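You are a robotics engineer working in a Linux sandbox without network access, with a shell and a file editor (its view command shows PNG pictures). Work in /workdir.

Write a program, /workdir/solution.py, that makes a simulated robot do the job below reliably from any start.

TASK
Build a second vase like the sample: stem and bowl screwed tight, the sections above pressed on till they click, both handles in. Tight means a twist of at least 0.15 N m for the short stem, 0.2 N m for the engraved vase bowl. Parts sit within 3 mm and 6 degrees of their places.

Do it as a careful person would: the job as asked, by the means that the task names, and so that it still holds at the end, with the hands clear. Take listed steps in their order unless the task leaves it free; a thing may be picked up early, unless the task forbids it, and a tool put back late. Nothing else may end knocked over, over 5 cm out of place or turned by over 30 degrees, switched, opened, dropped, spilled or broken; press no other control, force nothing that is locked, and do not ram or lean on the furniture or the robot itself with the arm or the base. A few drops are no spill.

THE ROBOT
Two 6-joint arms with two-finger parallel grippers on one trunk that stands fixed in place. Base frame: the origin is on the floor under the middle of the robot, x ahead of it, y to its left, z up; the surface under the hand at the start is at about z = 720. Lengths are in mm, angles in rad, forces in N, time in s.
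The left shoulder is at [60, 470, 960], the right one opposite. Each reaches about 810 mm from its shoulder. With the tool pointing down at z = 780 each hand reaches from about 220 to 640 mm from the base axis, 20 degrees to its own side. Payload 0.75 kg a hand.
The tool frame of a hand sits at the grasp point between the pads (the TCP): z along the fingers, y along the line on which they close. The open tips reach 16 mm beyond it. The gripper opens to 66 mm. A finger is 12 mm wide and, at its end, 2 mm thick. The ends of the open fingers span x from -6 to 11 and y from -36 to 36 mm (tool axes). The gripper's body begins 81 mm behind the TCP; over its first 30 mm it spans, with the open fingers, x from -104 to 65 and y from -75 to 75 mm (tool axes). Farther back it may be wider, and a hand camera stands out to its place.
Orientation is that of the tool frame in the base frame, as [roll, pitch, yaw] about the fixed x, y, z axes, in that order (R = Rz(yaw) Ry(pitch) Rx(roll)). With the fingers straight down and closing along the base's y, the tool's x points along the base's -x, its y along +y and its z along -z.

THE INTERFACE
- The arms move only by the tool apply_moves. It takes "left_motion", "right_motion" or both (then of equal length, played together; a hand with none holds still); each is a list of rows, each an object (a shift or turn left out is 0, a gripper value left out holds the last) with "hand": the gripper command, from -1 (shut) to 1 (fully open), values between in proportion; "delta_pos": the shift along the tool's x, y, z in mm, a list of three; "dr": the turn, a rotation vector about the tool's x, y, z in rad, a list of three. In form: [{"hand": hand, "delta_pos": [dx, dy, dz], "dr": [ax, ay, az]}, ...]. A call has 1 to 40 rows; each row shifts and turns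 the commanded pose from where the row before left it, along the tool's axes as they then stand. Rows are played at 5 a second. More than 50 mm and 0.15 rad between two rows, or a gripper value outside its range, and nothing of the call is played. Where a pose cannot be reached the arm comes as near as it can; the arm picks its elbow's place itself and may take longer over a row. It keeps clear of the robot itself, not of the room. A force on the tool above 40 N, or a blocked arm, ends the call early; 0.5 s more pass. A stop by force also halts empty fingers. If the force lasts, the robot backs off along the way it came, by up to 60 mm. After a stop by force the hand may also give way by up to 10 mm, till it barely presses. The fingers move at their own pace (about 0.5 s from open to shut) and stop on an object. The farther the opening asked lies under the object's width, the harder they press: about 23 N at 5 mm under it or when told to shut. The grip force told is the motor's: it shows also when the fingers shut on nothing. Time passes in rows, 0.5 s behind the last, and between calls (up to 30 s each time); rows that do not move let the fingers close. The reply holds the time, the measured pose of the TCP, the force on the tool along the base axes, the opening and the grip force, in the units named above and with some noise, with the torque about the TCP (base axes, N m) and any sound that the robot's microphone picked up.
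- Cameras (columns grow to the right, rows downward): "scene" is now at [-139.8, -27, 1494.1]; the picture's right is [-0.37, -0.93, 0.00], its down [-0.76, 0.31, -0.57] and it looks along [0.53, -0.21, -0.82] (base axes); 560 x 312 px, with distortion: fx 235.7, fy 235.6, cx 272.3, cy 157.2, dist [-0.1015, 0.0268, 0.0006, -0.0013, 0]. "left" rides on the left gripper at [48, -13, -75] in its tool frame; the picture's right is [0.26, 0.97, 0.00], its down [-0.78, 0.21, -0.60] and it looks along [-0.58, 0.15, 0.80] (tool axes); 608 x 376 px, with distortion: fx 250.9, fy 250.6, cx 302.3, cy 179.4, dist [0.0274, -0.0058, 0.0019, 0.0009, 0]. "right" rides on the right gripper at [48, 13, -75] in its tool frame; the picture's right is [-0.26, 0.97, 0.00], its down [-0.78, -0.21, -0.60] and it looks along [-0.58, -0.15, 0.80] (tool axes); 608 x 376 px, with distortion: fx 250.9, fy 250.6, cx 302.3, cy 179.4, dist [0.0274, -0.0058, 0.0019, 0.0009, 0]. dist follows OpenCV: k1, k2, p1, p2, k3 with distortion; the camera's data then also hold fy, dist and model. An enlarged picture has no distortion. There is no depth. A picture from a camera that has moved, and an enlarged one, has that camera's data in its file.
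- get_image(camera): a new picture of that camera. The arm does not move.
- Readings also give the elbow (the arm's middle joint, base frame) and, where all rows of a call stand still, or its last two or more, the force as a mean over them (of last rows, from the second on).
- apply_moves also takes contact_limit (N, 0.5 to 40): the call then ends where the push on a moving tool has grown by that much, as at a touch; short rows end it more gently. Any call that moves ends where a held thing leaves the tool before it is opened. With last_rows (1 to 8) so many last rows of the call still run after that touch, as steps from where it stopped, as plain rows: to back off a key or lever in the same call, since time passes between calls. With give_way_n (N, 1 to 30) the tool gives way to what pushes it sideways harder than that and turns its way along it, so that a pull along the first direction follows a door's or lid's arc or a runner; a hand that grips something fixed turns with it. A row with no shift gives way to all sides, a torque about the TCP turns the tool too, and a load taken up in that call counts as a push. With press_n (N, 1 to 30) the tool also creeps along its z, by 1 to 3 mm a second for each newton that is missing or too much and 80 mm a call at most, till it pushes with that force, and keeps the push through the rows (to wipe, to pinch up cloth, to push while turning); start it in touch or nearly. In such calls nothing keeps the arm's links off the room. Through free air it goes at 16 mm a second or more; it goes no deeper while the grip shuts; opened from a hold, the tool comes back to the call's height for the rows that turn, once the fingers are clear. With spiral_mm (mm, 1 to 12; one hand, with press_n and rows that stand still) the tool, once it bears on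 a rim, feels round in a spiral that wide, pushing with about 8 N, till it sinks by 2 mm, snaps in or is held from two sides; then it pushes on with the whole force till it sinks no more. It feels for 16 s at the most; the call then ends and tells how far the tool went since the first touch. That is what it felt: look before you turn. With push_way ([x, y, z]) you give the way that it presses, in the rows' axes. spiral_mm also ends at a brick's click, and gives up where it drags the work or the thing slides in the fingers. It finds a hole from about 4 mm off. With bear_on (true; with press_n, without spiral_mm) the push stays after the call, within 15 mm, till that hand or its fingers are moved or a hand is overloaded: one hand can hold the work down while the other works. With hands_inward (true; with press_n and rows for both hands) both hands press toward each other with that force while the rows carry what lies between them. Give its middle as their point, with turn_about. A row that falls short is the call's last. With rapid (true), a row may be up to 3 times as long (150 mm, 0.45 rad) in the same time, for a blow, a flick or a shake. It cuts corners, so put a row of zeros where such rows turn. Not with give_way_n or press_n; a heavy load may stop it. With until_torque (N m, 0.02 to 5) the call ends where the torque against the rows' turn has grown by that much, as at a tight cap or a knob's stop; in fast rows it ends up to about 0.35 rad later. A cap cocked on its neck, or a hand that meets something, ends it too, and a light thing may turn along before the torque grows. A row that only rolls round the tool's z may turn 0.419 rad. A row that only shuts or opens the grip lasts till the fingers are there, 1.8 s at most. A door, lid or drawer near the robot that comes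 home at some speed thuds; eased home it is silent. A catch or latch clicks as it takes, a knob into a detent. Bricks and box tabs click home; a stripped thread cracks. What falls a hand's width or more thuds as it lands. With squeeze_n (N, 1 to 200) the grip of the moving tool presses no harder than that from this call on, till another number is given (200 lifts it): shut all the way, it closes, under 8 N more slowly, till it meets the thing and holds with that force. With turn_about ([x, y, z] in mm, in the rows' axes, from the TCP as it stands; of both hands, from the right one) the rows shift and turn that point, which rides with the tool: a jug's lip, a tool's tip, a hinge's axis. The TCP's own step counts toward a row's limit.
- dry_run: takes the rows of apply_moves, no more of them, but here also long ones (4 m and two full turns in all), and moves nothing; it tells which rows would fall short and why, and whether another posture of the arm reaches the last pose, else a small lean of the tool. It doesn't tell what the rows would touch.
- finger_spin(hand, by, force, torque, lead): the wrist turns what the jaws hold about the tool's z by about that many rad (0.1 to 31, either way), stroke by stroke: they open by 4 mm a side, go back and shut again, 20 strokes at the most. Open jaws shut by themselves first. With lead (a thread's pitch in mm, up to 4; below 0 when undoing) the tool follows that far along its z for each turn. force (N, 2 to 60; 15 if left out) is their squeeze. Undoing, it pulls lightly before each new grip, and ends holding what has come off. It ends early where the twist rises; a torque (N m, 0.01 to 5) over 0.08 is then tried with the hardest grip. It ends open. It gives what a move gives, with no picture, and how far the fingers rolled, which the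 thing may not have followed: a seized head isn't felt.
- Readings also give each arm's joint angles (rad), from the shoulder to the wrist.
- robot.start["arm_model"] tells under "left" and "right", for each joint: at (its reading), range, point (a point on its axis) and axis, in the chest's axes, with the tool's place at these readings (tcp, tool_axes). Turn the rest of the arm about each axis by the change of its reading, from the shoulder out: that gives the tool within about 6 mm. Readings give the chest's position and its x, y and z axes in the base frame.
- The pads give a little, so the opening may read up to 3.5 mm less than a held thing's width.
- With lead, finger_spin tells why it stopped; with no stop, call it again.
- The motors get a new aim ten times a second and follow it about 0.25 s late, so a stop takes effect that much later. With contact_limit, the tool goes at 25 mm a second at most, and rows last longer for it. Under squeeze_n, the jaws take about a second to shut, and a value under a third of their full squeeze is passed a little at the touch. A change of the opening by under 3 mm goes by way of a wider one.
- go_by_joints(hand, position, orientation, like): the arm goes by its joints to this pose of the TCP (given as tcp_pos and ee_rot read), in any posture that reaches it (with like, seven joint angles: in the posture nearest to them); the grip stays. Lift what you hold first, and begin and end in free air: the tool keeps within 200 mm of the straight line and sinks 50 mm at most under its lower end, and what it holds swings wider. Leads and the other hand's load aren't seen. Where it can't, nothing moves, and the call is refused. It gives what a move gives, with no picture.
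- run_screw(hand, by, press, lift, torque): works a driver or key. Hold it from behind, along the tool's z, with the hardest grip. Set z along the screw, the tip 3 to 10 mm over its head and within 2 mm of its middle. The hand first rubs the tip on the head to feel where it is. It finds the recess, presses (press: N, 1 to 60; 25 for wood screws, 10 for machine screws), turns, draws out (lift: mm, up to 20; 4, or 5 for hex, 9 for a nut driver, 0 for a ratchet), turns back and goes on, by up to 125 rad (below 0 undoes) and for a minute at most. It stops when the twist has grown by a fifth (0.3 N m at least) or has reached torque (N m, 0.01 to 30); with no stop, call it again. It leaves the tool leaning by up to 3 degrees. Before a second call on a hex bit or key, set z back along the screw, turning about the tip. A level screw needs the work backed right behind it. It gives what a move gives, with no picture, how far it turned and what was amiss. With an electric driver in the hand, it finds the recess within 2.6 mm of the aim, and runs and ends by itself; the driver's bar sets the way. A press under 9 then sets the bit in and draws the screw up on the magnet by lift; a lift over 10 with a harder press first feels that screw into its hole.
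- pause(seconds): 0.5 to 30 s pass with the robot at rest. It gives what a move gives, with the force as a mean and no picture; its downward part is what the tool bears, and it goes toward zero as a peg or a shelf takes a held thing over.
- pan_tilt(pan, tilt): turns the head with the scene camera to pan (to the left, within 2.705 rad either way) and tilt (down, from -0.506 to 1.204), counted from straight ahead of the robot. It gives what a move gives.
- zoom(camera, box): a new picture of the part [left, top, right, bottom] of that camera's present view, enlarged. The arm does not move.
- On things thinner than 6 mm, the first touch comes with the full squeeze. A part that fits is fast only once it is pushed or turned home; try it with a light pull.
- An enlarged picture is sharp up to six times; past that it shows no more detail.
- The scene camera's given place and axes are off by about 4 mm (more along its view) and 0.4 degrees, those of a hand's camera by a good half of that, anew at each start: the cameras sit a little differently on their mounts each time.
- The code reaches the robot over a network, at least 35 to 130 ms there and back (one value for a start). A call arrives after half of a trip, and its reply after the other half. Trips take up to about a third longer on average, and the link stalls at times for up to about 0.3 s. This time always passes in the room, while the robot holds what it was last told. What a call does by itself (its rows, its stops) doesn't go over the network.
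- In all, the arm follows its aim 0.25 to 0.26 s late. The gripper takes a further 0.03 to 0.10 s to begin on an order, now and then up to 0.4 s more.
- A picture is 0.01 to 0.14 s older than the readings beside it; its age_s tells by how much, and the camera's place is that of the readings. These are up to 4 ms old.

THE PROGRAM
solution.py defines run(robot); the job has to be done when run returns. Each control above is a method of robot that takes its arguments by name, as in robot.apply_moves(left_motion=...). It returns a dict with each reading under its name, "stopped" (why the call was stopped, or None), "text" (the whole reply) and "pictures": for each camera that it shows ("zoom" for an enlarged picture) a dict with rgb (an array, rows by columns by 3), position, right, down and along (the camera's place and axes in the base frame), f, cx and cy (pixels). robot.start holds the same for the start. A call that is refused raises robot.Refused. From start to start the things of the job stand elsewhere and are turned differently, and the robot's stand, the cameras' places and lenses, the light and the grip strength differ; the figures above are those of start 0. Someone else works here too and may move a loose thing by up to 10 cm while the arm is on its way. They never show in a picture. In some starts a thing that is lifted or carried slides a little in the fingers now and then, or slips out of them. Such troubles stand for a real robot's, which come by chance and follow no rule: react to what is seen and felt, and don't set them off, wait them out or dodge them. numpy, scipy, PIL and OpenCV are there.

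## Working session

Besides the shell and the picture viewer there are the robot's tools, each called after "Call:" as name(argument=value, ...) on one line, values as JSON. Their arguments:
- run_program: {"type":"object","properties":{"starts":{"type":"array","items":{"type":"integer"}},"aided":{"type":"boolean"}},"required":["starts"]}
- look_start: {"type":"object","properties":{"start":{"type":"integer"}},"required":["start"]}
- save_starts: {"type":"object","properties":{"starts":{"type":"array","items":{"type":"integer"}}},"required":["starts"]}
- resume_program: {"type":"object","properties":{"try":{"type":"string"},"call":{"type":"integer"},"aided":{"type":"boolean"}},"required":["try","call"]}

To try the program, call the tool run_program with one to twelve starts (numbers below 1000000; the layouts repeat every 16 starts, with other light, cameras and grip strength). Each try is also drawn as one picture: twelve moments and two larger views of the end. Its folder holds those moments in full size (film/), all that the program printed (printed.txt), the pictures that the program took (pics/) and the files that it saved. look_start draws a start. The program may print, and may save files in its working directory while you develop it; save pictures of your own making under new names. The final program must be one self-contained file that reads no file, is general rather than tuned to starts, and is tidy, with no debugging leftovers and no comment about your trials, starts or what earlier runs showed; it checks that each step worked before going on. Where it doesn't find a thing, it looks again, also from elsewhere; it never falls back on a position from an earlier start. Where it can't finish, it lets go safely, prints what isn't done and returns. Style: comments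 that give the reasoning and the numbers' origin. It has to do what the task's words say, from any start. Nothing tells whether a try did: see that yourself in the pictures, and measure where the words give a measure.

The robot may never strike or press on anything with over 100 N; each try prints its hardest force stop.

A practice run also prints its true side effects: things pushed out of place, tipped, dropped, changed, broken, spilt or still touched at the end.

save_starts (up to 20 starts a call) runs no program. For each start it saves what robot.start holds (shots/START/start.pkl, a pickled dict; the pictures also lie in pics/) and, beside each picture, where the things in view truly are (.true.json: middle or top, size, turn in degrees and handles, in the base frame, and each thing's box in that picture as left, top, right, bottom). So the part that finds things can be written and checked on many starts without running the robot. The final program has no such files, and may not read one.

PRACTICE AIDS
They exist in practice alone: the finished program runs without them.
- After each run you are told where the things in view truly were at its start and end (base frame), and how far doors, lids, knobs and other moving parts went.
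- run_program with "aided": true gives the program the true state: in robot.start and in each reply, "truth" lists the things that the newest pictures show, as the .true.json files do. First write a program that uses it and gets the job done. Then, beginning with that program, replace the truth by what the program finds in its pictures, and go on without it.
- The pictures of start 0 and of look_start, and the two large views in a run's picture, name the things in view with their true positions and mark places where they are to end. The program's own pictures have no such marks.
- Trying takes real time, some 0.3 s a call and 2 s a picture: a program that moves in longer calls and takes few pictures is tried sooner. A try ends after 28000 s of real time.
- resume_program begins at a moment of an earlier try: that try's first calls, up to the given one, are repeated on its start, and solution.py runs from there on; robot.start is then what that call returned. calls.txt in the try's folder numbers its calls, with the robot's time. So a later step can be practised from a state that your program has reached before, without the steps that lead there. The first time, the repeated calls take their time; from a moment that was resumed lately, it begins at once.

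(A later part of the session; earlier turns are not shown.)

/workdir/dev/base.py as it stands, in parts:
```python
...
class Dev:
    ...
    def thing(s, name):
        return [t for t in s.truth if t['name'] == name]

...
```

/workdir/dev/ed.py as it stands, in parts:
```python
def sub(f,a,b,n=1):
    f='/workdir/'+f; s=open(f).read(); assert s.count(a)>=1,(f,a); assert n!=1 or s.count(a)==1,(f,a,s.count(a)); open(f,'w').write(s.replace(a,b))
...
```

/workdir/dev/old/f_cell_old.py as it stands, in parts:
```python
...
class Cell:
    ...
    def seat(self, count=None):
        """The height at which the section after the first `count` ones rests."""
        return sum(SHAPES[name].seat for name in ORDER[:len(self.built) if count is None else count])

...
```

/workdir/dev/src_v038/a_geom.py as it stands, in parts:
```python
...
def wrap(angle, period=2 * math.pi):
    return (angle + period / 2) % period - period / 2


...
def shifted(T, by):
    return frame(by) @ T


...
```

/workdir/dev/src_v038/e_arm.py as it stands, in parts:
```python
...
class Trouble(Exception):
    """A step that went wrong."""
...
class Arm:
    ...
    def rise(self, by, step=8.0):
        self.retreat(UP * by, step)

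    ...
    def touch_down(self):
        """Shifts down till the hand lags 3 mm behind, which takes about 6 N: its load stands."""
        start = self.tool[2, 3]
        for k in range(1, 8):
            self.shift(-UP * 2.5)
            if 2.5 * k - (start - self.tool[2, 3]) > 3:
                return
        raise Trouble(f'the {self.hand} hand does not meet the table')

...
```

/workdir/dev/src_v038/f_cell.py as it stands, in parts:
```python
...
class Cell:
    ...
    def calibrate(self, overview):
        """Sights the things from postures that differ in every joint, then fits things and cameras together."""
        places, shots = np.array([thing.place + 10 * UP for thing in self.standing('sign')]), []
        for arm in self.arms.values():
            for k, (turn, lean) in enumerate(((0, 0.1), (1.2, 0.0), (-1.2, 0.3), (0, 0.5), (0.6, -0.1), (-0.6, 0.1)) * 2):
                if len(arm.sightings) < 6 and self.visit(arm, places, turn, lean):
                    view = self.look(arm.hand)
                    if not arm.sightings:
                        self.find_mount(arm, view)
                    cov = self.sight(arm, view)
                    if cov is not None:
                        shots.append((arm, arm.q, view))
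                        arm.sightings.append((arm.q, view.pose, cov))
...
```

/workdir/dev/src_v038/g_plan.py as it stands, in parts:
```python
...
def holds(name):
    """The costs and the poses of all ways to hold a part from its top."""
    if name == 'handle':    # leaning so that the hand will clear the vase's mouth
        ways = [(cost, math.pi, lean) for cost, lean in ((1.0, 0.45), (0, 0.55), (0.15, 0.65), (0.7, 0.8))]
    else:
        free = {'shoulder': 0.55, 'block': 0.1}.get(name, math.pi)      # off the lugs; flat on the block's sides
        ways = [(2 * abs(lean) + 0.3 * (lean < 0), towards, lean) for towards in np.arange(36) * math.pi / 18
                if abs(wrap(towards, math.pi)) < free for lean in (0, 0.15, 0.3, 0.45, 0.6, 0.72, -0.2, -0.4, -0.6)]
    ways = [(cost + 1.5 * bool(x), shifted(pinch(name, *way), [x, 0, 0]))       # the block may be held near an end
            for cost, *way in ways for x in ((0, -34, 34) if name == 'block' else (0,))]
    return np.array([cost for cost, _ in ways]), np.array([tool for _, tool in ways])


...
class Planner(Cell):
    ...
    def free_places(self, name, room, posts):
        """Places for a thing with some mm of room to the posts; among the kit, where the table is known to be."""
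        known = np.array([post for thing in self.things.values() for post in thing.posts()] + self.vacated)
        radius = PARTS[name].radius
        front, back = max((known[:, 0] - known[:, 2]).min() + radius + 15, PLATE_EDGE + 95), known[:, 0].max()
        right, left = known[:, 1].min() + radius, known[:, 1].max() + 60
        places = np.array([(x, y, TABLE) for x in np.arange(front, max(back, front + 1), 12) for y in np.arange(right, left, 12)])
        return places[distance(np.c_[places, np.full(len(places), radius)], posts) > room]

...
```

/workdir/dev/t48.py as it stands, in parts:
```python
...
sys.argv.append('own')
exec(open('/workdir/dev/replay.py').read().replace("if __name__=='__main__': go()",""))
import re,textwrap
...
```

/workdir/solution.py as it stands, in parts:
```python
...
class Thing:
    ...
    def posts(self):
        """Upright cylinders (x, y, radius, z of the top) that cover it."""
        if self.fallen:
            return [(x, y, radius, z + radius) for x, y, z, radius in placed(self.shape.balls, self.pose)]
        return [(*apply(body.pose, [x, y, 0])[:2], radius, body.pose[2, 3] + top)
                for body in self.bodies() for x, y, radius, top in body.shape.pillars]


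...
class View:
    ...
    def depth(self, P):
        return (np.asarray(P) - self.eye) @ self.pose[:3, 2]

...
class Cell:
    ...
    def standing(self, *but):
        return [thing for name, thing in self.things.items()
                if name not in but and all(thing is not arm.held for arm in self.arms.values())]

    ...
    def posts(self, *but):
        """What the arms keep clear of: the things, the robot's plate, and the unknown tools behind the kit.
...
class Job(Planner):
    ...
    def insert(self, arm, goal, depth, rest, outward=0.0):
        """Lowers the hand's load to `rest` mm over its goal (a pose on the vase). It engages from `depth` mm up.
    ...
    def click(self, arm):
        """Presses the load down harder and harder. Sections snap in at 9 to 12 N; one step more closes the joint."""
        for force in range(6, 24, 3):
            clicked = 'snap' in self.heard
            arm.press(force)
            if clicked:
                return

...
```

```bash
cd /workdir; export OMP_NUM_THREADS=1 OPENBLAS_NUM_THREADS=1; python3 - <<'E'
import sys; sys.path.insert(0,'/workdir/dev')
from ed import *
sub('src/g_plan.py', "known = np.array([post for thing in self.things.values() for post in thing.posts()] + self.vacated)",
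    "known = np.array([post for thing in self.standing() for post in thing.posts()] + self.vacated)")
sub('src/g_plan.py', """    ways = [(cost + 1.5 * bool(x), shifted(""", """    if name == 'mouth':     # between its eight petals the pads sit more safely than on their crests
        ways = [(cost + 0.8 * (abs(wrap(towards - math.pi / 8, math.pi / 4)) > 0.1), towards, lean) for cost, towards, lean in ways]
    ways = [(cost + 1.5 * bool(x), shifted(""")
sub('src/e_arm.py', """        raise Trouble(f'the {self.hand} hand does not meet the table')""",
"""        self.rise(40)       # where there is nothing to stand on, the load must stay in the fingers
        raise Trouble(f'the {self.hand} hand does not meet the table')""")
s=open('src/a_geom.py').read()
doc='''"""Builds a second vase like the sample, with two soft arms and three cameras that have no depth.

Every part has a model, measured from pictures of the kit, whose outline is fitted to the edges in a picture.
  1. The head finds the kit. Each hand's camera then sights it from several postures, which tells how far
     the arm's readings are off.
  2. The foot is stood where both arms reach it, and the sections follow in their order. One hand brings a part
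     while the other one's camera looks from the side; the two views bring it within a millimetre of its seat.
  3. Stem and bowl are screwed till the wrist feels the twist asked. The sections above are pressed till they click.
  4. The vase is turned to show each socket to the hand that brings a handle.
Each step checks its outcome. After a trouble the table is looked at again, a fallen part is picked up and passed
to the other hand, and the step begins anew.

Lengths are in mm, angles in rad, forces in N. A pose is a 4 x 4 matrix, in the base frame unless told otherwise.
"""
'''
if not s.startswith('"""'): open('src/a_geom.py','w').write(doc+s)
E
dev/build.sh
python3 - <<'E'
import ast,collections,re
src=open('/workdir/solution.py').read(); t=ast.parse(src)
use=collections.Counter(re.findall(r'[A-Za-z_][A-Za-z_0-9]*',src))
for n in ast.walk(t):
    if isinstance(n,(ast.FunctionDef,ast.ClassDef)) and use[n.name]<2: print('unused def',n.name)
for n in t.body:
    if isinstance(n,ast.Assign):
        for x in ast.walk(n.targets[0]):
            if isinstance(x,ast.Name) and use[x.id]<2: print('unused const',x.id)
    if isinstance(n,(ast.Import,ast.ImportFrom)):
        for a in n.names:
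            if use[a.asname or a.name]<2: print('unused import',a.name)
for f in ast.walk(t):
    if isinstance(f,ast.FunctionDef):
        names=[x for x in ast.walk(f) if isinstance(x,ast.Name)]
        st={x.id for x in names if isinstance(x.ctx,ast.Store)}|{a.arg for a in f.args.args}; ld={x.id for x in names if isinstance(x.ctx,ast.Load)}
        u=st-ld-{'_','self'}
        if u: print(f.name,'unused',u)
print('max line',max(len(l) for l in src.splitlines()))
E
grep -n -i -E "truth|open\(|pickle|debug|trial|earlier run|layout|start [0-9]|todo|print\(" solution.py | cut -c1-170
cd dev; (timeout 100 python3 dry.py 2 | tail -4 &  timeout 100 python3 dry.py 5 | tail -4; wait)
```

```text
2671 solution.py
contour unused {'eye'}
calibrate unused {'k'}
max line 141
2628:                print(f'Trouble: {trouble}')
2669:            print('Not done: ' + '; '.join(what for what, *_ in steps[k:]))
2671:    print('The vase is built.')
5 foot:l-0.00/0.0 (^65/45) >[311  62] bead:r0.15/0.6 (^121/65) (w270,0.44) ste (w270,0.44) bow (^99/94) ban (^150/140) sho (^163/156) col nec kno mou (^278/272) handle:r0.55/0.6 turn3.1 handle:r0.45/3.0 | 20s cpu, 363 calls 2996 rows
2 ban >[481 124] foot:l0.30/1.0 (^70/45) >[352  91] bead:r0.30/1.1 (^99/65) (w270,0.44) ste (w240,0.44) (w270,0.44) bowl:r0.30/1.2 (^99/94) (w270,0.44) (w270,0.44) ban (^150/140) sho (^163/156) collar:l0.30/2.3 nec kno mou (^278/272) handle:r0.55/1.1 turn3.1 handle:r0.45/1.8 | 20s cpu, 382 calls 3291 rows
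```

```bash
cd /workdir; python3 - <<'E'
import sys; sys.path.insert(0,'/workdir/dev')
from ed import *
sub('src/f_cell.py', "for k, (turn, lean) in enumerate(((0, 0.1), (1.2, 0.0), (-1.2, 0.3), (0, 0.5), (0.6, -0.1), (-0.6, 0.1)) * 2):",
 "for turn, lean in ((0, 0.1), (1.2, 0.0), (-1.2, 0.3), (0, 0.5), (0.6, -0.1), (-0.6, 0.1)) * 2:")
E
dev/build.sh; cat src/b_shapes.py src/c_parts.py
```

```text
2671 solution.py


# ---------------------------------------------------------------- shapes
# A solid gives its contour as seen from a point (points, tangents, outward
# normals, and whether each lies on the outline or on an inner crease), tells
# which points lie inside it, and has corners that span it.

def merged(pieces):
    return tuple(np.concatenate(column) for column in zip(*pieces))


class Lathe:
    """A turned solid. The profile (radius, height) runs out along the bottom, up and in again."""
    CELL = 0.2

    def __init__(self, profile, faint=None):
        self.profile = np.array(profile, float)
        self.faint = faint      # above this height the profile is only a rough bound
        self.run = np.roll(self.profile, -1, axis=0) - self.profile
        self.normal = unit(self.run[:, ::-1] * [1, -1])
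        self.sharp = np.sum(self.normal * np.roll(self.normal, 1, axis=0), axis=1) < 0.8
        low, high = self.profile[:, 1].min(), self.profile[:, 1].max()
        radius = self.profile[:, 0].max()
        self.centre, self.bound = vec(0, 0, (low + high) / 2), math.hypot(radius, (high - low) / 2)
        self.low = low
        self.corners = np.array([(r * math.cos(a), r * math.sin(a), z) for r, z in self.profile for a in np.arange(32) * math.pi / 16])
        self.mask = np.zeros((int((high - low) / self.CELL) + 1, int(radius / self.CELL) + 1), np.uint8)
        cv2.fillPoly(self.mask, [np.int32(((self.profile - [0, low]) / self.CELL - 0.5) * 16)], 1, shift=4)

    def inside(self, P):
        row = np.floor((P[..., 2] - self.low) / self.CELL).astype(int)
        col = (np.hypot(P[..., 0], P[..., 1]) / self.CELL).astype(int)
        ok = (row >= 0) & (row < self.mask.shape[0]) & (col < self.mask.shape[1])
        return ok & (self.mask[np.where(ok, row, 0), np.where(ok, col, 0)] > 0)

    def contour(self, eye, spacing):
        (r, z), (nr, nz) = self.profile.T, self.normal.T
        far, towards = max(math.hypot(eye[0], eye[1]), 1e-6), heading(eye)
        offset = nz * (eye[2] - z) - nr * r
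        # Each profile corner is a circle: it shows where just one of its two
        # faces is turned to the eye, or where both are and it is a sharp crease.
        counts = np.maximum((2 * math.pi * r / spacing).astype(int), 1)
        i = np.repeat(np.arange(len(r)), counts)
        phi = 2 * math.pi * ((np.arange(len(i)) - np.repeat(np.cumsum(counts) - counts, counts) + 0.5) / counts[i])
        front, front_before = (nr[j] * far * np.cos(phi) + offset[j] > 0 for j in (i, i - 1))
        keep = ((front != front_before) | (front & self.sharp[i])) & (r[i] > 1)
        i, phi, outline = i[keep], phi[keep] + towards, (front != front_before)[keep]
        out = np.c_[np.cos(phi), np.sin(phi), np.zeros(len(phi))]
        mean = unit(self.normal[i] + self.normal[i - 1])
        circles = (out * r[i, None] + UP * z[i, None], np.cross(UP, out), out * mean[:, :1] + UP * mean[:, 1:], outline)
        # Each profile segment is a cone with two straight outline edges.
        length = np.linalg.norm(self.run, axis=1)
        s = np.arange(spacing / 2, length.sum(), spacing)
        i = np.searchsorted(np.cumsum(length), s)
        at = self.profile[i] + self.run[i] * (1 - (np.cumsum(length)[i] - s) / length[i])[:, None]
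        keep = (np.abs(offset[i]) < np.abs(nr[i]) * far) & (at[:, 0] > 1)
        i, at = np.tile(i[keep], 2), np.tile(at[keep], (2, 1))
        phi = towards + np.arccos(-offset[i] / (nr[i] * far)) * np.repeat([1, -1], len(i) // 2)
        out = np.c_[np.cos(phi), np.sin(phi), np.zeros(len(phi))]
        lines = (out * at[:, :1] + UP * at[:, 1:], unit(out * self.run[i, :1] + UP * self.run[i, 1:]),
                 out * nr[i, None] + UP * nz[i, None], np.ones(len(i), bool))
        points = merged([circles, lines])
        return points if self.faint is None else tuple(a[points[0][:, 2] < self.faint] for a in points)


class Hull:
    """The convex solid round some corners."""

    def __init__(self, corners, drawn=True, above=-1e3):
        self.corners, self.above = np.array(corners, float), above      # only edges above that z are drawn
        hull = ConvexHull(self.corners)
        self.planes = np.unique(hull.equations.round(5), axis=0)
        self.edges = [(*self.corners[np.delete(hull.simplices[a], k)], hull.equations[a, :3], hull.equations[b, :3])
                      for a in range(len(hull.simplices)) for k, b in enumerate(hull.neighbors[a])
                      if drawn and a < b and hull.equations[a, :3] @ hull.equations[b, :3] < 0.99]
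        self.centre = (self.corners.min(0) + self.corners.max(0)) / 2
        self.bound = np.linalg.norm(self.corners - self.centre, axis=1).max()

    def inside(self, P):
        return (P @ self.planes[:, :3].T + self.planes[:, 3] < 0).all(-1)

    def contour(self, eye, spacing):
        pieces = [(np.zeros((0, 3)),) * 3 + (np.zeros(0, bool),)]
        for a, b, n, m in self.edges:
            facing = int(n @ (eye - a) > 0) + int(m @ (eye - a) > 0)
            if facing:
                count = max(int(norm(b - a) / spacing), 1)
                ones = np.ones((count, 1))
                pieces.append((a + (b - a) * ((np.arange(count) + 0.5) / count)[:, None], ones * unit(b - a),
                               ones * unit(n + m), np.full(count, facing == 1)))
        points = merged(pieces)
        return tuple(a[points[0][:, 2] > self.above] for a in points)


def box(x, y, z, drawn=True):
    return Hull([(a, b, c) for a in x for b in y for c in z], drawn)


class Tube:
    """A round bar bent through some points of the x-z plane."""

    def __init__(self, points, radius, step=1.0):
        points = np.reshape(points, (-1, 2))
        run = np.r_[0, np.cumsum(np.linalg.norm(np.diff(points, axis=0), axis=1))]
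        path = CubicSpline(run, points, bc_type='natural')(np.arange(0, run[-1], step))
        self.path, self.radius, self.step = np.insert(path, 1, 0, axis=1), radius, step
        self.along = unit(np.gradient(self.path, axis=0))
        self.corners = np.vstack([self.path + radius * (math.cos(angle) * vec(0, 1, 0) + math.sin(angle) * np.cross(self.along, [0, 1, 0]))
                                  for angle in np.arange(8) * math.pi / 4])
        self.centre = (self.path.min(0) + self.path.max(0)) / 2
        self.bound = np.linalg.norm(self.path - self.centre, axis=1).max() + radius

    def inside(self, P):
        result = np.abs(P[..., 1]) < self.radius
        result[result] = np.linalg.norm(P[result][:, None] - self.path[2:-2], axis=-1).min(1, initial=99) < self.radius
        return result

    def contour(self, eye, spacing):
        every = max(int(round(spacing / self.step)), 1)
        path, along = self.path[1:-1:every], self.along[1:-1:every]
        side = np.cross(along, unit(eye - path))
        keep = np.linalg.norm(side, axis=1) > 0.4
        path, along, side = path[keep], along[keep], unit(side[keep])
        return merged([(path + sign * self.radius * side, along, sign * side, np.ones(len(path), bool))
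                       for sign in (1, -1)])


class Wire:
    """A closed level line through points that lie close together: an outer rim, or a crease on a top face."""

    def __init__(self, points, along, rim):
        self.corners, self.along, self.rim = points, unit(along), rim
        self.step = norm(points[1] - points[0])
        self.centre, self.bound = points.mean(0), 0.0

    def contour(self, eye, spacing):
        every = max(int(round(spacing / self.step)), 1)
        along = self.along[::every]
        out = unit(np.cross(along, UP)) if self.rim else np.broadcast_to(UP, along.shape)
        return self.corners[::every], along, out, np.full(len(along), self.rim)


def square(x, half, z):
    corners = vec(x, 0, z) + half * vec((1, 1, 0), (-1, 1, 0), (-1, -1, 0), (1, -1, 0), (1, 1, 0))
    points = np.concatenate([np.linspace(a, b, 25)[2:-2] for a, b in zip(corners, corners[1:])])
    return Wire(points, np.repeat(np.diff(corners, axis=0), 21, axis=0), False)


class Shape:
    """Solids of one colour. Its frame has z up from the middle of its bottom face.

    pillars: upright cylinders (x, y, radius, top) that cover it, for keeping clear.
    seat: the height of the face on which the next section comes to rest.
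    fold: how many turns about its axis look alike (0: all).
    """

    def __init__(self, colour, solids, pillars=(), seat=0.0, fold=1):
        self.colour, self.solids, self.seat, self.fold = colour, solids, seat, fold
        self.pillars = np.reshape(np.array(pillars, float), (-1, 4))
        self.radius = (np.hypot(*self.pillars[:, :2].T) + self.pillars[:, 2]).max(initial=0)
        self.height = self.pillars[:, 3].max(initial=0)
        self.middle = np.mean([solid.centre for solid in solids], axis=0)
        self.bound = max(norm(solid.centre - self.middle) + solid.bound for solid in solids)
        counts = (self.pillars[:, 3] / self.pillars[:, 2] / 2).astype(int) + 1      # of balls (centre, radius) to a pillar
        self.balls = np.array([(x, y, top * (k + 0.5) / count, math.hypot(radius, top / count / 2))
                               for (x, y, radius, top), count in zip(self.pillars, counts) for k in range(count)])

    def lowest(self, R):
        """The height of its lowest point over its frame's origin, when it is turned by R."""
        return min((solid.corners @ R[2]).min() for solid in self.solids)


class Body:
    """A shape at a pose. Bodies with the same mover are fitted as one rigid piece; undrawn ones only hide others."""

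    def __init__(self, shape, pose, mover=None, drawn=True):
        self.shape, self.pose, self.mover, self.drawn = shape, pose, mover, drawn


class Thing:
    """Shapes that move as one: a list of (shape, its pose in the thing's frame), and the thing's pose."""

    def __init__(self, pieces, pose):
        self.pieces, self.pose = list(pieces), pose

    @property
    def shape(self):
        return self.pieces[0][0]

    @property
    def place(self):
        return self.pose[:3, 3]

    @property
    def middle(self):
        return apply(self.pose @ self.pieces[0][1], [0, 0, self.shape.height / 2])

    @property
    def tilted(self):
        return self.pose[2, 2] < 0.99

    @property
    def fallen(self):
        return self.pose[2, 2] < 0.85

    @property
    def perched(self):
        """Whether it stands on the vase instead of the table."""
        return not self.fallen and self.place[2] > TABLE + 18

    def stand(self, level):
        """Notes that it has been let go of, and stands upright at that level."""
        self.pose = frame([*self.place[:2], level], upright(self.pose, self.place)[:3, :3])

    def spin(self, angle):
        self.pose = self.pose @ frame(R=rot(UP * angle))

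    def bodies(self, mover=None, drawn=True):
        return [Body(shape, self.pose @ place, mover, drawn) for shape, place in self.pieces]

    def posts(self):
        """Upright cylinders (x, y, radius, z of the top) that cover it."""
        if self.fallen:
            return [(x, y, radius, z + radius) for x, y, z, radius in placed(self.shape.balls, self.pose)]
        return [(*apply(body.pose, [x, y, 0])[:2], radius, body.pose[2, 3] + top)
                for body in self.bodies() for x, y, radius, top in body.shape.pillars]


# ---------------------------------------------------------------- the kit
# Profiles (radius, height in mm) were fitted to enlarged pictures of each part, to about 0.15 mm.
# The seat heights add up to the sample's 288 mm.

def turned(colour, seat, *profile, more=(), pillars=(), fold=0, faint=None):
    profile = np.reshape(profile, (-1, 2))
    return Shape(colour, [Lathe(profile, faint), *more], [(0, 0, *profile.max(0)), *pillars], seat, fold)


def fluted_rim():
    angle = np.linspace(0, 2 * math.pi, 240, endpoint=False)
    radius = 26.6 + 2.2 * np.cos(8 * angle)
    points = np.c_[radius * np.cos(angle), radius * np.sin(angle), np.full(240, 44.4)]
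    return Wire(points, np.roll(points, -1, axis=0) - np.roll(points, 1, axis=0), True)


LUG = vec(31, 0, 28)        # the mouth of a handle's socket on the shoulder
LUGS = [solid for x in (LUG[0], -LUG[0]) for solid in (box((x - 7, x + 7), (-6.6, 6.6), (12, 28)), square(x, 3.45, 28))]

SHAPES = {
    'foot': turned('brass', 22.0, 0, 0, 32.9, 0, 33.1, 4, 26.7, 8.4, 20.3, 13, 16.6, 16.2, 14.3, 18.6, 13, 22.05,
                   3.67, 22.05, 3.67, 42.3, 3.1, 43.1, 0, 43.1),
    'bead': turned('black', 10.0, 4.44, 0, 15.3, 0, 17.7, 1.55, 18.5, 5, 17.7, 8.45, 15.3, 10, 4.44, 10),
    'stem': turned('brass', 30.0, 4.9, 0, 11.9, 0, 11.9, 3, 9.4, 6, 10.15, 7.35, 13.55, 11.15, 14.3, 14.9, 13.5, 18.9,
                   10.15, 22.6, 9.4, 24, 11.9, 26.9, 11.9, 29.95, 4.74, 29.95, 4.74, 38.6, 3.9, 39.9, 0, 39.9, 0, 12, 4, 12),
    'bowl': turned('brass', 50.0, 5.3, 0, 12.95, 0, 12.85, 6.1, 14.1, 9.85, 17.3, 15.4, 21.4, 21.3, 25.1, 28.7, 27.85, 37.1,
                   28.9, 42.3, 28.9, 50.1, 26.45, 50.1, 26.45, 55, 25.3, 56.1, 24.6, 56.1, 24.45, 50.7, 25, 45, 22.5, 29,
                   14.3, 20, 13, 14, 0, 14, 0, 10, 5, 10),
    'band': turned('copper', 16.0, 27.25, 0, 29.25, 0, 29.95, 1.6, 29.8, 3.8, 29.8, 12.3, 29.95, 14.2, 29.3, 16.05,
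                   25.55, 16.05, 25.55, 21, 24.35, 22.05, 23.7, 22.05, 23.7, 15.1, 27.25, 12),
    'shoulder': turned('brass', 43.0, 26.5, 0, 29.15, 0, 29.15, 9, 28.6, 13.35, 25.45, 22.1, 20.7, 30.2, 15.75, 37.4, 14.05, 41.6,
                       13.6, 43.2, 10.55, 43.2, 10.55, 49, 9.6, 50.2, 8.75, 50.2, 8.7, 42.4, 12.8, 35.8, 23, 22, 26.5, 8,
                       more=LUGS, pillars=[(x, 0, 9.6, 28) for x in (LUG[0], -LUG[0])], fold=2),
    'collar': turned('copper', 14.0, 11.3, 0, 13.9, 0, 15.6, 2.1, 15.95, 3.5, 16, 10.3, 15.35, 11.7, 13.05, 14.05,
                     9.5, 14.05, 9.5, 20, 8.55, 21.05, 7.7, 21.05, 7.7, 13.2, 11.3, 11.9),
    'neck': turned('black', 36.0, 10.3, 0, 12.9, 0, 12.35, 11.7, 11.45, 18, 10.9, 25.9, 10.9, 35.9, 8.2, 35.9, 8.2, 41.5,
                   7.1, 42.85, 6.35, 42.85, 6.35, 34.8, 7.7, 31.6, 10.3, 7),
    'knop': turned('brass', 22.0, 8.95, 0, 11.35, 0, 13.95, 3.35, 15.6, 8.9, 15.75, 12.2, 14.95, 16.1, 13.45, 19.5, 10.55, 22,
                   7.1, 22, 7.1, 27.6, 6.15, 28.9, 5.3, 28.9, 5.3, 21, 11, 16, 8.95, 7),
    'mouth': turned('brass', 45.0, 7.4, 0, 10.25, 0, 10.25, 11.1, 11.35, 19.1, 13.3, 26.9, 15.7, 32.55, 19.5, 38.5, 23, 44,
                    22, 44, 14.5, 33, 8.5, 18.2, 7.3, 7.1, more=[fluted_rim()], pillars=[(0, 0, 28.8, 45)], fold=8, faint=34),
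}
ORDER = list(SHAPES)
SEATS = dict(zip(ORDER, np.cumsum([0] + [shape.seat for shape in SHAPES.values()])))    # each section's bottom on the vase

# A handle's frame is at the bottom of its square peg, with x toward its bow.
PEG = 12.0
HANDLE = Shape('brass', [Tube([0, 18.8, 2, 26, 9.1, 33.5, 16.5, 41.3, 18.4, 50.9, 18.8, 63.1, 12.5, 72.9, 5.2, 77.8, -3.4, 75.9,
                               -6.1, 69.2, -3.7, 63.9, 1.4, 62.1], 3.95),
                         box((-5.05, 5.05), (-5.05, 5.05), (PEG, 18.7)), box((-3, 3), (-3, 3), (0, PEG))],
               [(-2, 0, 9, 82), (7, 0, 9, 82), (15, 0, 9, 78)])
SOCKETS = [frame(R=rot(UP * turn)) @ frame(LUG - UP * PEG) for turn in (0, math.pi)]     # in the shoulder's frame
BLOCK = Shape('wood', [box((-50, 50), (-25, 25), (0, 24))], [(x, y, 18, 24) for x in (-37, -12, 12, 37) for y in (-12, 12)],
              fold=2)
# Of the sample's sign only the sloping label is modelled.
SIGN = Shape('white', [Hull([(x, y, z + dz) for x, z in ((-15, 4), (12, 24)) for y in (-35, 35) for dz in (0, 0.3)])],
             [(0, y, 23, 27) for y in (-24, 0, 24)])
# The robot's own base plate, as far as it hides and overhangs the table (from dry runs and pictures).
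PLATE_EDGE, PLATE_TOP = 186.0, 835.0
PLATE = Shape('grey', [box((-200, PLATE_EDGE), (-600, 600), (600, PLATE_TOP), drawn=False)])

# What is to be found on the table, as lists of pieces.
KIT = {'sample': [(SHAPES[name], frame(UP * SEATS[name])) for name in ORDER]
       + [(HANDLE, frame(UP * SEATS['shoulder']) @ socket) for socket in SOCKETS],
       'block': [(BLOCK, np.eye(4))] + [(HANDLE, frame([x, 0, 24 - PEG], rot(-UP * math.pi / 2))) for x in (-28, 28)],
       'sign': [(SIGN, np.eye(4))],
       **{name: [(shape, np.eye(4))] for name, shape in SHAPES.items()}}
PARTS = {**SHAPES, 'handle': HANDLE, 'block': BLOCK}


def resting(shape, tilt, roll):
    """The pose of a shape that is rolled about its axis, tilted (degrees) and laid on the origin."""
    R = rot([math.radians(tilt), 0, 0]) @ rot(UP * math.radians(roll))
    return frame([*(-R[:2, 2] * shape.height / 2), -shape.lowest(R)], R)


# How a part can come to lie after a fall: the tilts that put its centre of mass over a broad face of its hull.
# Flat rings may also lean on a neighbour.
RESTS = {PARTS[name]: [resting(PARTS[name], tilt, roll) for tilt in tilts for roll in (rolls if tilt % 180 else [0])]
         for name, tilts, rolls in (('foot', (0, 127), [0]), ('bead', (0, 20), [0]), ('stem', (0, 81, 99), [0]),
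                                    ('bowl', (0, 67, 136, 180), [0]), ('band', (0, 17, 90, 163, 180), [0]),
                                    ('shoulder', (0, 119), [0, -25, 25]), ('collar', (0, 25, 90, 125, 180), [0]),
                                    ('neck', (0, 93), [0]), ('knop', (0, 75, 100, 128), [0]),
                                    ('mouth', (0, 68, 180), [0, 22.5]))}
# A handle may lie flat, stand on its back, or lean on something in any way.
TUMBLES = Rotation.from_euler('zxz', list(itertools.product(range(0, 360, 30), (54, 72, 90, 108, 126), range(0, 360, 10))),
                              degrees=True).as_matrix()


def fingers(gap):
    """Both fingers in the tool frame, as fitted to pictures: a wedge at the tip, and a rough bound behind it."""
    tip = [(x, y, 16) for x in (-1.2, 8.7) for y in (-0.1, 1.5)]
    middle = [(x, y, -30) for x in (-18.2, 17.7) for y in (4.65, 22.2)]
    root = [(x, y, z) for x, z in ((-22, -62), (30, -55), (28, -40)) for y in (6, 28)]
    solids = []
    for side in (1, -1):
        place = lambda corners: (np.array(corners) + [0, gap / 2, 0]) * [1, side, 1]
        solids += [Hull(place(tip + middle), above=-22), Hull(place(middle + root), drawn=False)]
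    return Shape('black', solids)
```

```bash
cd /workdir; cat src/d_vision.py
```

```text
# ---------------------------------------------------------------- pictures

def likeness(rgb, colour, grey):
    """How much white-balanced colours look like a material, from 0 to 1. `grey` is the table's brightness."""
    r, g, b = rgb[..., 0], rgb[..., 1], rgb[..., 2]
    light = (r + g + b) / 3
    yellow, red = (g - b) / (light + 12), (r - g) / (light + 12)
    if colour == 'brass':
        return np.clip((yellow - 0.06) / 0.14, 0, 1) * np.clip(np.minimum((0.42 - red) / 0.2, (yellow - red + 0.02) / 0.1), 0, 1)
    if colour == 'copper':
        return np.clip((red - 0.15) / 0.2, 0, 1)
    if colour == 'wood':
        return np.clip((red - 0.06) / 0.1, 0, 1) * np.clip((0.6 - red) / 0.15, 0, 1)
    level = (light / grey - 1.05) / 0.2 if colour == 'white' else (0.62 - light / grey) / 0.3
    return np.clip(level, 0, 1) * np.clip((0.25 - np.maximum(yellow, red)) / 0.12, 0, 1)


class View:
    """A picture and its camera. The pose has x to the right, y down and z along the view."""

    def __init__(self, picture, pose=None, table=(128, 128, 128)):
        axes = np.transpose([picture['right'], picture['down'], picture['along']])
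        self.pose = frame(picture['position'], Rotation.from_matrix(axes).as_matrix()) if pose is None else pose
        self.focal = vec(picture['f'], picture.get('fy', picture['f']))
        self.middle = vec(picture['cx'], picture['cy'])
        self.dist = picture.get('dist')
        self.grey = float(np.mean(table))       # the grey table, as this camera shows it, sets the white balance
        self.rgb = np.float32(picture['rgb']) * np.float32(self.grey / np.array(table))
        self.size = vec(*self.rgb.shape[1::-1])
        self.fingers = []                       # of the camera's own hand, as bodies in the camera's frame
        self.cache = {}

    @property
    def screens(self):
        """The parts of the robot that hide things in this picture."""
        return [Body(PLATE, np.eye(4))] + [Body(body.shape, self.pose @ body.pose) for body in self.fingers]

    @property
    def eye(self):
        return self.pose[:3, 3]

    def depth(self, P):
        return (np.asarray(P) - self.eye) @ self.pose[:3, 2]

    def project(self, P):
        local = (np.asarray(P) - self.eye) @ self.pose[:3, :3]
        xy = local[..., :2] / np.maximum(local[..., 2:], 1.0)
        if self.dist is not None:
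            k1, k2, p1, p2, k3 = self.dist
            x, y = xy[..., 0], xy[..., 1]
            r2 = np.minimum(x * x + y * y, 2.5)
            gain = 1 + r2 * (k1 + r2 * (k2 + r2 * k3))
            xy = np.stack([x * gain + 2 * p1 * x * y + p2 * (r2 + 2 * x * x),
                           y * gain + p1 * (r2 + 2 * y * y) + 2 * p2 * x * y], -1)
        return xy * self.focal + self.middle

    def ground(self, uv, z):
        """The point at height z that a pixel shows."""
        xy = (uv - self.middle) / self.focal
        if self.dist is not None:
            xy = cv2.undistortPoints(xy.reshape(1, 1, 2), np.eye(3), np.array(self.dist, float)).ravel()
        ray = self.pose[:3, :3] @ vec(*xy, 1)
        return self.eye + ray * (z - self.eye[2]) / min(ray[2], -0.05)

    def shows(self, P, border=0.0):
        uv = self.project(P)
        return (self.depth(P) > 15) & (uv > border).all(-1) & (uv < self.size - 1 - border).all(-1)

    def scale(self, P):
        """Pixels per millimetre at P."""
        return self.focal[0] / max(float(self.depth(P)), 20.0)

    def blurred(self, sigma):
        sigma = round(1.25 ** round(math.log(sigma, 1.25)), 2)
        if sigma not in self.cache:
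            self.cache[sigma] = cv2.GaussianBlur(self.rgb, (0, 0), sigma)
        return self.cache[sigma]

    def like(self, colour, shrink=1):
        if (colour, shrink) not in self.cache:
            small = cv2.resize(self.rgb, None, fx=1 / shrink, fy=1 / shrink, interpolation=cv2.INTER_AREA)
            self.cache[colour, shrink] = cv2.GaussianBlur(likeness(small, colour, self.grey), (0, 0), 0.8)
        return self.cache[colour, shrink]


def sample(image, uv):
    uv = np.float32(uv)
    return cv2.remap(image, uv[..., 0], uv[..., 1], cv2.INTER_LINEAR, borderMode=cv2.BORDER_REPLICATE)


def spread(shift, turn):
    """The covariance of independent shifts (mm) and turns (rad)."""
    return np.diag(np.maximum(np.r_[np.broadcast_to(shift, 3), np.broadcast_to(turn, 3)], 1e-5) ** 2.0)


class Mover:
    """Six unknowns of a fit: a shift of `centre` and a turn about it, with their spreads beforehand."""

    def __init__(self, centre, shift, turn):
        self.centre, self.cov = np.array(centre, float), spread(shift, turn)
        self.weight, self.x, self.motion = np.linalg.inv(self.cov), np.zeros(6), np.eye(4)

    def advance(self, step):
        self.x = np.r_[self.x[:3] + step[:3], rotvec(rot(step[3:]) @ rot(self.x[3:]))]
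        self.motion = twist(self.x, self.centre)


def moved(pose, mover):
    return pose if mover is None else mover.motion @ pose


def hidden(P, eye, bodies):
    """Which of the points P some body hides from the eye."""
    result = np.zeros(len(P), bool)
    if len(P) == 0 or len(bodies) == 0:
        return result
    poses = np.array([moved(body.pose, body.mover) for body in bodies])
    centres = np.einsum('nij,nj->ni', poses[:, :3, :3], [body.shape.middle for body in bodies]) + poses[:, :3, 3] - eye
    rays = unit(P - eye)
    reach = np.array([body.shape.bound for body in bodies])
    crossed = (np.sum(centres ** 2, axis=1) - (rays @ centres.T) ** 2 < reach ** 2).any(0)
    for k in np.flatnonzero(crossed):
        back = inverse(poses[k])
        start, end = apply(back, P), apply(back, eye)
        ray, length = unit(end - start), np.linalg.norm(end - start, axis=1)
        for solid in bodies[k].shape.solids:
            along = np.sum((solid.centre - start) * ray, axis=1)
            half = solid.bound ** 2 - np.sum((solid.centre - start) ** 2, axis=1) + along ** 2
            near, far = np.maximum(along - np.sqrt(np.abs(half)), 0.3), np.minimum(along + np.sqrt(np.abs(half)), length)
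            i = np.flatnonzero((half > 0) & (far > near) & ~result)
            if len(i):
                t = near[i, None] + (far - near)[i, None] * np.linspace(0, 1, 40) ** 1.3
                result[i] = solid.inside(start[i, None] + ray[i, None] * t[..., None]).any(1)
    return result


class Outline:
    """The visible contour points of a body in a view, with their normals in the picture."""

    def __init__(self, view, body, scene, pixels=6.0, screened=True):
        pose, scene = moved(body.pose, body.mover), scene + view.screens * screened
        self.scale = view.scale(pose[:3, 3])
        self.spacing = max(pixels / self.scale, 1.0)
        eye = apply(inverse(pose), view.eye)
        P, along, out, rim = merged([s.contour(eye, self.spacing) for s in body.shape.solids])
        P, along, out = apply(pose, P), along @ pose[:3, :3].T, out @ pose[:3, :3].T
        keep = view.shows(P, 3) & (np.linalg.norm(np.cross(along, unit(view.eye - P)), axis=1) > 0.2)
        keep[keep] = ~hidden(P[keep] + 0.45 * out[keep], view.eye, scene)
        self.P, along, out, self.rim = P[keep], along[keep], out[keep], rim[keep]
        self.uv = view.project(self.P)
        self.tangent = unit(view.project(self.P + 0.1 * along) - self.uv)
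        normal = self.tangent[:, ::-1] * [1, -1]
        flip = np.sum(normal * (view.project(self.P + 0.1 * out) - self.uv), axis=1) < 0
        self.normal = np.where(flip[:, None], -normal, normal)
        # Where the outline runs across something of the same colour, the colour tells nothing.
        free = np.flatnonzero(self.rim)
        beyond = self.P[free] + out[free] + 150 * unit(self.P[free] + out[free] - view.eye)
        self.rim[free] = ~hidden(beyond, view.eye, [b for b in scene if b.shape.colour == body.shape.colour])
        self.colour = body.shape.colour

    def edges(self, view, reach):
        """For each point the offsets (pixels along the normal) and weights of the best edges within reach."""
        step = max(reach / 14, 0.5)
        wide = max(step, 0.8)
        lag = int(round(wide / step))
        offsets = np.arange(-17 - lag, 18 + lag) * step
        line = self.uv[:, None] + self.normal[:, None] * offsets[:, None]
        rgb = np.mean([sample(view.blurred(0.7 * wide), line + self.tangent[:, None] * t) for t in (-2, 0, 2)], axis=0)
        change = rgb[:, 2 * lag:] - rgb[:, :-2 * lag]
        light = change.mean(-1)
        strength = np.sqrt(light ** 2 + 2 * np.sum((change - light[..., None]) ** 2, -1))
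        offsets, rgb = offsets[lag:-lag], rgb[:, lag:-lag]
        a, b, c = strength[:, 2:-4], strength[:, 3:-3], strength[:, 4:-2]
        place = offsets[3:-3] + step * np.clip(0.5 * (a - c) / np.minimum(a - 2 * b + c, -1e-6), -0.5, 0.5)
        contrast = (b / (rgb[:, 3:-3].mean(-1) + 25)) ** 2
        weight = np.where((b >= a) & (b > c), contrast / (contrast + 0.08 ** 2), 0)
        like = likeness(rgb, self.colour, view.grey)
        inner, outer = like[:, :-6], like[:, 6:]
        weight *= np.where(self.rim[:, None], 0.15 + 0.25 * inner + 0.6 * np.clip(inner - outer, 0, 1), 0.4)
        best = np.argsort(-weight, axis=1)[:, :5]
        return np.take_along_axis(place, best, 1), np.take_along_axis(weight, best, 1)

    def slopes(self, view, mover):
        """How far each point moves along its normal, in pixels, per unknown of the mover."""
        gradient = np.stack([np.sum((view.project(self.P + d) - self.uv) * self.normal, 1) for d in 0.1 * np.eye(3)], 1) / 0.1
        return np.c_[gradient, np.cross(self.P - mover.centre - mover.x[:3], gradient)]


def fit(views, bodies, reaches):
    """Moves the movers of bodies and cameras till the bodies' contours lie on the pictures' edges.

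    views: (view, mover or None). reaches: how far (mm) edges are sought in each round.
    Returns for each body its number of contour points, and how many of them found an edge.
    """
    movers = list(dict.fromkeys(m for m in [b.mover for b in bodies] + [m for _, m in views] if m is not None))
    slot = {m: slice(6 * i, 6 * i + 6) for i, m in enumerate(movers)}
    prior = block_diag(*[m.weight for m in movers])
    poses, counts = [view.pose for view, _ in views], np.zeros((len(bodies), 2))
    for reach in reaches:
        terms = []
        for view, camera in views:
            for k, body in enumerate(bodies):
                outline = Outline(view, body, bodies) if body.drawn else None
                if outline is None or len(outline.P) == 0:
                    continue
                pixels = max(reach * outline.scale, 2.5)
                J = np.zeros((len(outline.P), len(prior)))
                for mover, sign in ((body.mover, 1), (camera, -1)):
                    if mover is not None:
                        J[:, slot[mover]] += sign * outline.slopes(view, mover)
                ones = np.ones(len(J))
                # The shapes are good to about 0.12 mm; points closer than 3 mm err together.
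                terms.append((J, *outline.edges(view, pixels), ones * pixels,
                              ones * math.hypot(0.35, 0.12 * outline.scale), ones * min(outline.spacing / 3, 1), ones * k))
        if not terms:
            return 0 * counts
        J, place, weight, pixels, noise, share, owner = merged(terms)
        before, step = np.concatenate([m.x for m in movers]), np.zeros(len(prior))
        for narrowing in (0.6, 0.45, 0.35, 0.25, 0.2, 0.15, 0.15):
            sigma = np.maximum(pixels * narrowing, 1.3 * noise)
            pull = weight * np.exp(-0.5 * ((place - (J @ step)[:, None]) / sigma[:, None]) ** 2)
            total = pull.sum(1)
            trust = share * total / (total + 0.1) / np.maximum(0.5 * sigma, noise) ** 2
            aim = (pull * place).sum(1) / np.maximum(total, 1e-9)
            normal = J.T @ (J * trust[:, None]) + prior
            step = np.linalg.solve(normal, J.T @ (trust * aim) - prior @ before)
        cov = np.linalg.inv(normal)
        for m in movers:
            m.advance(step[slot[m]])
            m.cov = cov[slot[m], slot[m]]
        for (view, camera), pose in zip(views, poses):
            view.pose = moved(pose, camera)
        found = (weight * (np.abs(place - (J @ step)[:, None]) < 2 * noise[:, None] + 0.3)).max(1) > 0.12
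        counts = np.c_[np.bincount(owner.astype(int), minlength=len(bodies)), np.bincount(owner.astype(int), found, len(bodies))]
    return counts


def share(counts):
    """The part of some bodies' contour points that found an edge; 0 if hardly any are in view."""
    points, found = np.reshape(counts, (-1, 2)).sum(0)
    return found / max(points, 25)


def best_shift(view, bodies, scene, reach):
    """The shift in the picture, up to `reach` pixels, that best puts the bodies' colours inside their outlines.

    Returns the shift and a score, which is near 1 where the colour ends all along the outline.
    """
    shrink = int(max(reach / 20, view.scale(bodies[0].pose[:3, 3]) / 1.5)) + 1
    steps = np.arange(-int(reach / shrink), int(reach / shrink) + 1)
    shifts = np.stack(np.meshgrid(steps, steps), -1).reshape(-1, 2)
    score, count = np.zeros(len(shifts)), 0
    for body in bodies:
        outline = Outline(view, body, scene, 3 * shrink)
        uv, normal = (outline.uv[outline.rim] + 0.5) / shrink - 0.5, outline.normal[outline.rim]
        if len(uv):
            inner, outer = (sample(view.like(outline.colour, shrink), shifts[:, None] + uv + side * normal) for side in (-1.6, 1.6))
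            score += np.sum(np.maximum(inner - outer, -0.2) + 0.15 * inner, axis=1)
            count += len(uv)
    score = score / max(count, 12) - 0.05 * np.sum(shifts ** 2, axis=1) * (shrink / max(reach, 1)) ** 2
    return shifts[score.argmax()] * shrink, score.max()


def drift(view, bodies, scene, P, reach):
    """How far (mm, up to `reach`, across the view) some bodies near P show from where they are thought to be."""
    shift, score = best_shift(view, bodies, scene, reach * view.scale(P))
    return view.pose[:3, :2] @ shift / view.scale(P) * (score > 0.2)


def track(view, bodies, P, reach):
    """Fits some bodies, as one piece that is up to `reach` mm off the point P, to a view. Returns the match and their motion."""
    mover = Mover(P, reach / 2, 0.08)
    mover.advance(np.r_[drift(view, bodies, bodies, P, reach), 0, 0, 0])
    counts = fit([(view, None)], [Body(body.shape, body.pose, mover) for body in bodies], (max(reach / 3, 4), 3, 2, 1.4, 1))
    return share(counts), mover.motion


# ---------------------------------------------------------------- finding things on the table

def slide_onto(view, thing, others, reach):
    """Slides a thing over the table, by up to `reach` mm, to where the view shows its colours. Returns the score."""
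    bodies, P = thing.bodies(), thing.middle
    shift, score = best_shift(view, bodies, bodies + others, reach * view.scale(P))
    thing.pose = shifted(thing.pose, view.ground(view.project(P) + shift, P[2]) - P)
    return score


def exposure(view, thing, others):
    """The length of a thing's contour that a view shows, and what part that is of the length with nothing in the way."""
    bodies = thing.bodies()
    P = np.concatenate([Outline(view, body, bodies, max(4 * view.scale(thing.middle), 1), False).P for body in bodies])
    count = np.sum(~hidden(P, view.eye, others + view.screens))
    return 4 * count, count / max(len(P), 1)


def best_view(views, thing, others):
    return max(views, key=lambda view: view.scale(thing.middle) * exposure(view, thing, others)[0] ** 3)


def pin_down(views, thing, others):
    """Fits a thing at rest to some views. Returns how well it matches them, from 0 to about 1."""
    tilt = 0.1 if thing.tilted or thing.perched else 0.004
    mover = Mover(thing.middle, (4, 4, 3 if thing.perched else 1), (tilt, tilt, 0.15))
    views = [copy.copy(view) for view in views]     # the first is trusted, the others may be a little off
    cameras = [None] + [Mover(thing.middle, 2, 0.002) for _ in views[1:]]
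    counts = fit(list(zip(views, cameras)), thing.bodies(mover) + others, (4, 2.5, 1.5, 1))
    thing.pose = mover.motion @ thing.pose
    bodies = thing.bodies()
    return share(counts) * np.mean([best_shift(view, bodies, bodies + others, 0)[1] * min(exposure(view, thing, others)[1] / 0.7, 1)
                                    for view in views])


def enough(thing):
    """Right parts match by 0.5 to 0.9 and wrong ones by less; in a stack fewer edges show."""
    return 0.48 if len(thing.pieces) == 1 else 0.3


def spots(view, colour):
    """The pixels round which a view shows most of a colour."""
    mass = cv2.GaussianBlur(view.like(colour, 2), (0, 0), 3)
    peaks = (mass == cv2.dilate(mass, np.ones((13, 13)))) & (mass > 0.25)
    return cv2.connectedComponentsWithStats(np.uint8(peaks))[3][1:] * 2 + 0.5


def turns(fold, radius):
    """Turns about the vertical that move a point at that radius by 16 mm at most: a fit finds the rest."""
    count = int(2 * math.pi / fold * radius / 16) + 1 if fold else 1
    return [rot(UP * 2 * math.pi / max(fold, 1) * k / count) for k in range(count)]


def overlap(thing, others):
    """Whether a thing would stand in one of some others. It may lean on a piece that cannot be mistaken for it."""
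    first, colours = np.array(thing.posts()), {shape.colour for shape, _ in thing.pieces}
    for other in others:
        for shape, place in other.pieces:
            second = np.array(Thing([(shape, place)], other.pose).posts())
            apart = np.linalg.norm(first[:, None, :2] - second[:, :2], axis=-1)
            if (apart < (0.7 if shape.colour in colours else 0.3) * (first[:, None, 2] + second[:, 2])).any():
                return True
    return False


def bright_places(views, colour, level, apart, allowed, others):
    """The places at a level where the views show a colour, each with the view that has it nearest to its middle."""
    seen = [(view, view.ground(uv, level), norm(uv / view.size - 0.5)) for view in views for uv in spots(view, colour)]
    places = []
    for view, P, _ in sorted(seen, key=lambda spot: spot[2]):
        if allowed(P) and all(norm(P - Q) > apart for _, Q in places) \
                and not hidden(P[None] + UP * (level - TABLE), view.eye, others + view.screens)[0]:
            places.append((view, P))
    return places


def rough_poses(views, pieces, known, allowed, tumbled):
    """Poses in which a thing's colours would fill its outline in a view: the best four for each way that it may rest."""
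    others = [body for thing in known for body in thing.bodies(drawn=False)]
    trunk = [piece for piece in pieces if piece[0] is not HANDLE]
    handles = pieces[len(trunk):]
    # One piece's colour leads the search: copper if there is any, since little else has it.
    shape, place = next((piece for piece in trunk if piece[0].colour == 'copper'), trunk[0])
    rests = RESTS[shape] if tumbled and len(pieces) == 1 and shape in RESTS else [np.eye(4)]
    level = TABLE + np.mean([apply(rest @ place, UP * shape.height / 2)[2] for rest in rests])
    places, chosen = bright_places(views, shape.colour, level, 0.5 * shape.radius, allowed, others), []
    for rest in rests:
        rough, full = [], len(chosen) + 4
        for (view, P), R in itertools.product(places, turns(shape.fold, shape.radius) if abs(rest[2, 2]) > 0.99 else turns(1, 45)):
            thing = Thing(trunk, frame([*P[:2], TABLE], R) @ rest)
            rough.append((slide_onto(view, thing, others, max(shape.radius, shape.height / 2) + 8), thing))
        for score, thing in sorted(rough, key=lambda pair: -pair[0]):
            if score > 0.25 and len(chosen) < full and not overlap(thing, known) and all(
                    norm(thing.place - other.place) > 8 or norm(thing.pose[:3, 2] - other.pose[:3, 2]) > 0.25 for other in chosen):
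                chosen.append(Thing(pieces, thing.pose))
    for thing in chosen if handles else []:     # they settle the turn that the rest leaves open
        view = best_view(views, thing, others)
        options = [Thing(handles, thing.pose @ frame(R=R)) for R in (turns(1, 4) if shape.fold else turns(1, 70))]
        thing.pose = max(options, key=lambda o: best_shift(view, o.bodies(), others, 6 * view.scale(o.middle))[1]).pose
    return chosen


def rough_handles(views, known, allowed):
    """The same for a fallen handle: poses in which its middle line would run along a thin streak of unexplained brass."""
    others = [body for thing in known for body in thing.bodies(drawn=False)]
    middle = vec(6, 0, 45)
    spines = (np.vstack([UP * 3, UP * 9, UP * 15, HANDLE.solids[0].path[2::6]]) - middle) @ TUMBLES.swapaxes(1, 2)
    cell, steps, rough = 3.0, np.arange(-32, 33), []        # a grid across the line of sight
    for view in views:
        for _, P in bright_places([view], 'brass', TABLE + 14, 25, allowed, others):
            ray = unit(P - view.eye)
            first = unit(np.cross(ray, view.pose[:3, 0]))
            axes = np.array([first, np.cross(ray, first)])
            grid = P + cell * np.stack(np.meshgrid(steps, steps, indexing='ij'), -1) @ axes
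            beyond = (grid + 60 * unit(grid - view.eye)).reshape(-1, 3)
            explained = hidden(beyond, view.eye, [body for body in others if body.shape.colour == 'brass']).reshape(grid.shape[:2])
            like = sample(view.like('brass'), view.project(grid)) * view.shows(grid)
            streak = cv2.GaussianBlur(like, (0, 0), 0.7) - cv2.GaussianBlur(like, (0, 0), 2.5) - 0.15      # 0.35 on a handle
            streak[cv2.dilate(np.uint8(explained), np.ones((3, 3))) > 0] = -0.03
            flat = spines @ axes.T / cell
            length = np.linalg.norm(np.gradient(flat, axis=1), axis=-1)
            windows = np.lib.stride_tricks.sliding_window_view(streak, (29, 29))
            scores = sum(np.float32(length[:, k, None, None]) * windows[tuple(np.int32(flat[:, k].T + 18.5))] for k in range(flat.shape[1]))
            for k in np.argsort(-scores.max((1, 2)))[:60]:
                shift = np.array(np.unravel_index(scores[k].argmax(), (29, 29))) - 14
                rough.append((scores[k].max() + 0.5 * abs(TUMBLES[k, 2, 1]), view, P + cell * shift @ axes, TUMBLES[k]))
    chosen = []
    for score, view, P, R in sorted(rough, key=lambda entry: -entry[0]):
        for support in (0, BLOCK.height):
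            level = TABLE + support - HANDLE.lowest(R) + R[2] @ middle
            thing = Thing([(HANDLE, np.eye(4))], frame(view.ground(view.project(P), level), R) @ frame(-middle))
            borne = not support or any(other.shape is BLOCK and norm(other.middle - thing.middle) < 65 for other in known)
            if score > 4 and len(chosen) < 16 and borne and all(
                    norm(thing.middle - other.middle) > 8 or norm(rotvec(R.T @ other.pose[:3, :3])) > 0.4 for other in chosen):
                chosen.append(thing)
    return chosen


def candidates(views, pieces, known, allowed, tumbled, jointly):
    """Poses in which the views may show a thing, as (match, thing), each fitted to all views jointly or to the best one."""
    others = [body for thing in known for body in thing.bodies(drawn=False)]
    for thing in rough_handles(views, known, allowed) if pieces[0][0] is HANDLE else rough_poses(views, pieces, known, allowed, tumbled):
        view = best_view(views, thing, others)
        yield pin_down([view] + [other for other in views if jointly and other is not view], thing, others), thing


def search(views, wanted, known, allowed, tumbled, jointly):
    """Finds the wanted things (name: pieces) in the views, beside the known ones. The best matches are given out first.

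    allowed: tells the places to search. tumbled: whether parts may have fallen over.
    jointly: whether the views are close-ups of one place; they never all match as well as the best alone.
    """
    found = {}
    # The big things come first, so that their brass is not taken for loose parts.
    for names in [[name] for name in wanted if len(wanted[name]) > 1] + [[name for name in wanted if len(wanted[name]) == 1]]:
        matches = [(*match, name) for name in names
                   for match in candidates(views, wanted[name], known + list(found.values()), allowed, tumbled, jointly)]
        # Round parts look much the same however they lie, and most land on their base.
        for match, thing, name in sorted(matches, key=lambda entry: 0.08 * entry[1].tilted - entry[0]):
            if match > enough(thing) - 0.13 * jointly and name not in found \
                    and (thing.shape is HANDLE or not overlap(thing, known + list(found.values()))):
                found[name] = thing
    return found
```

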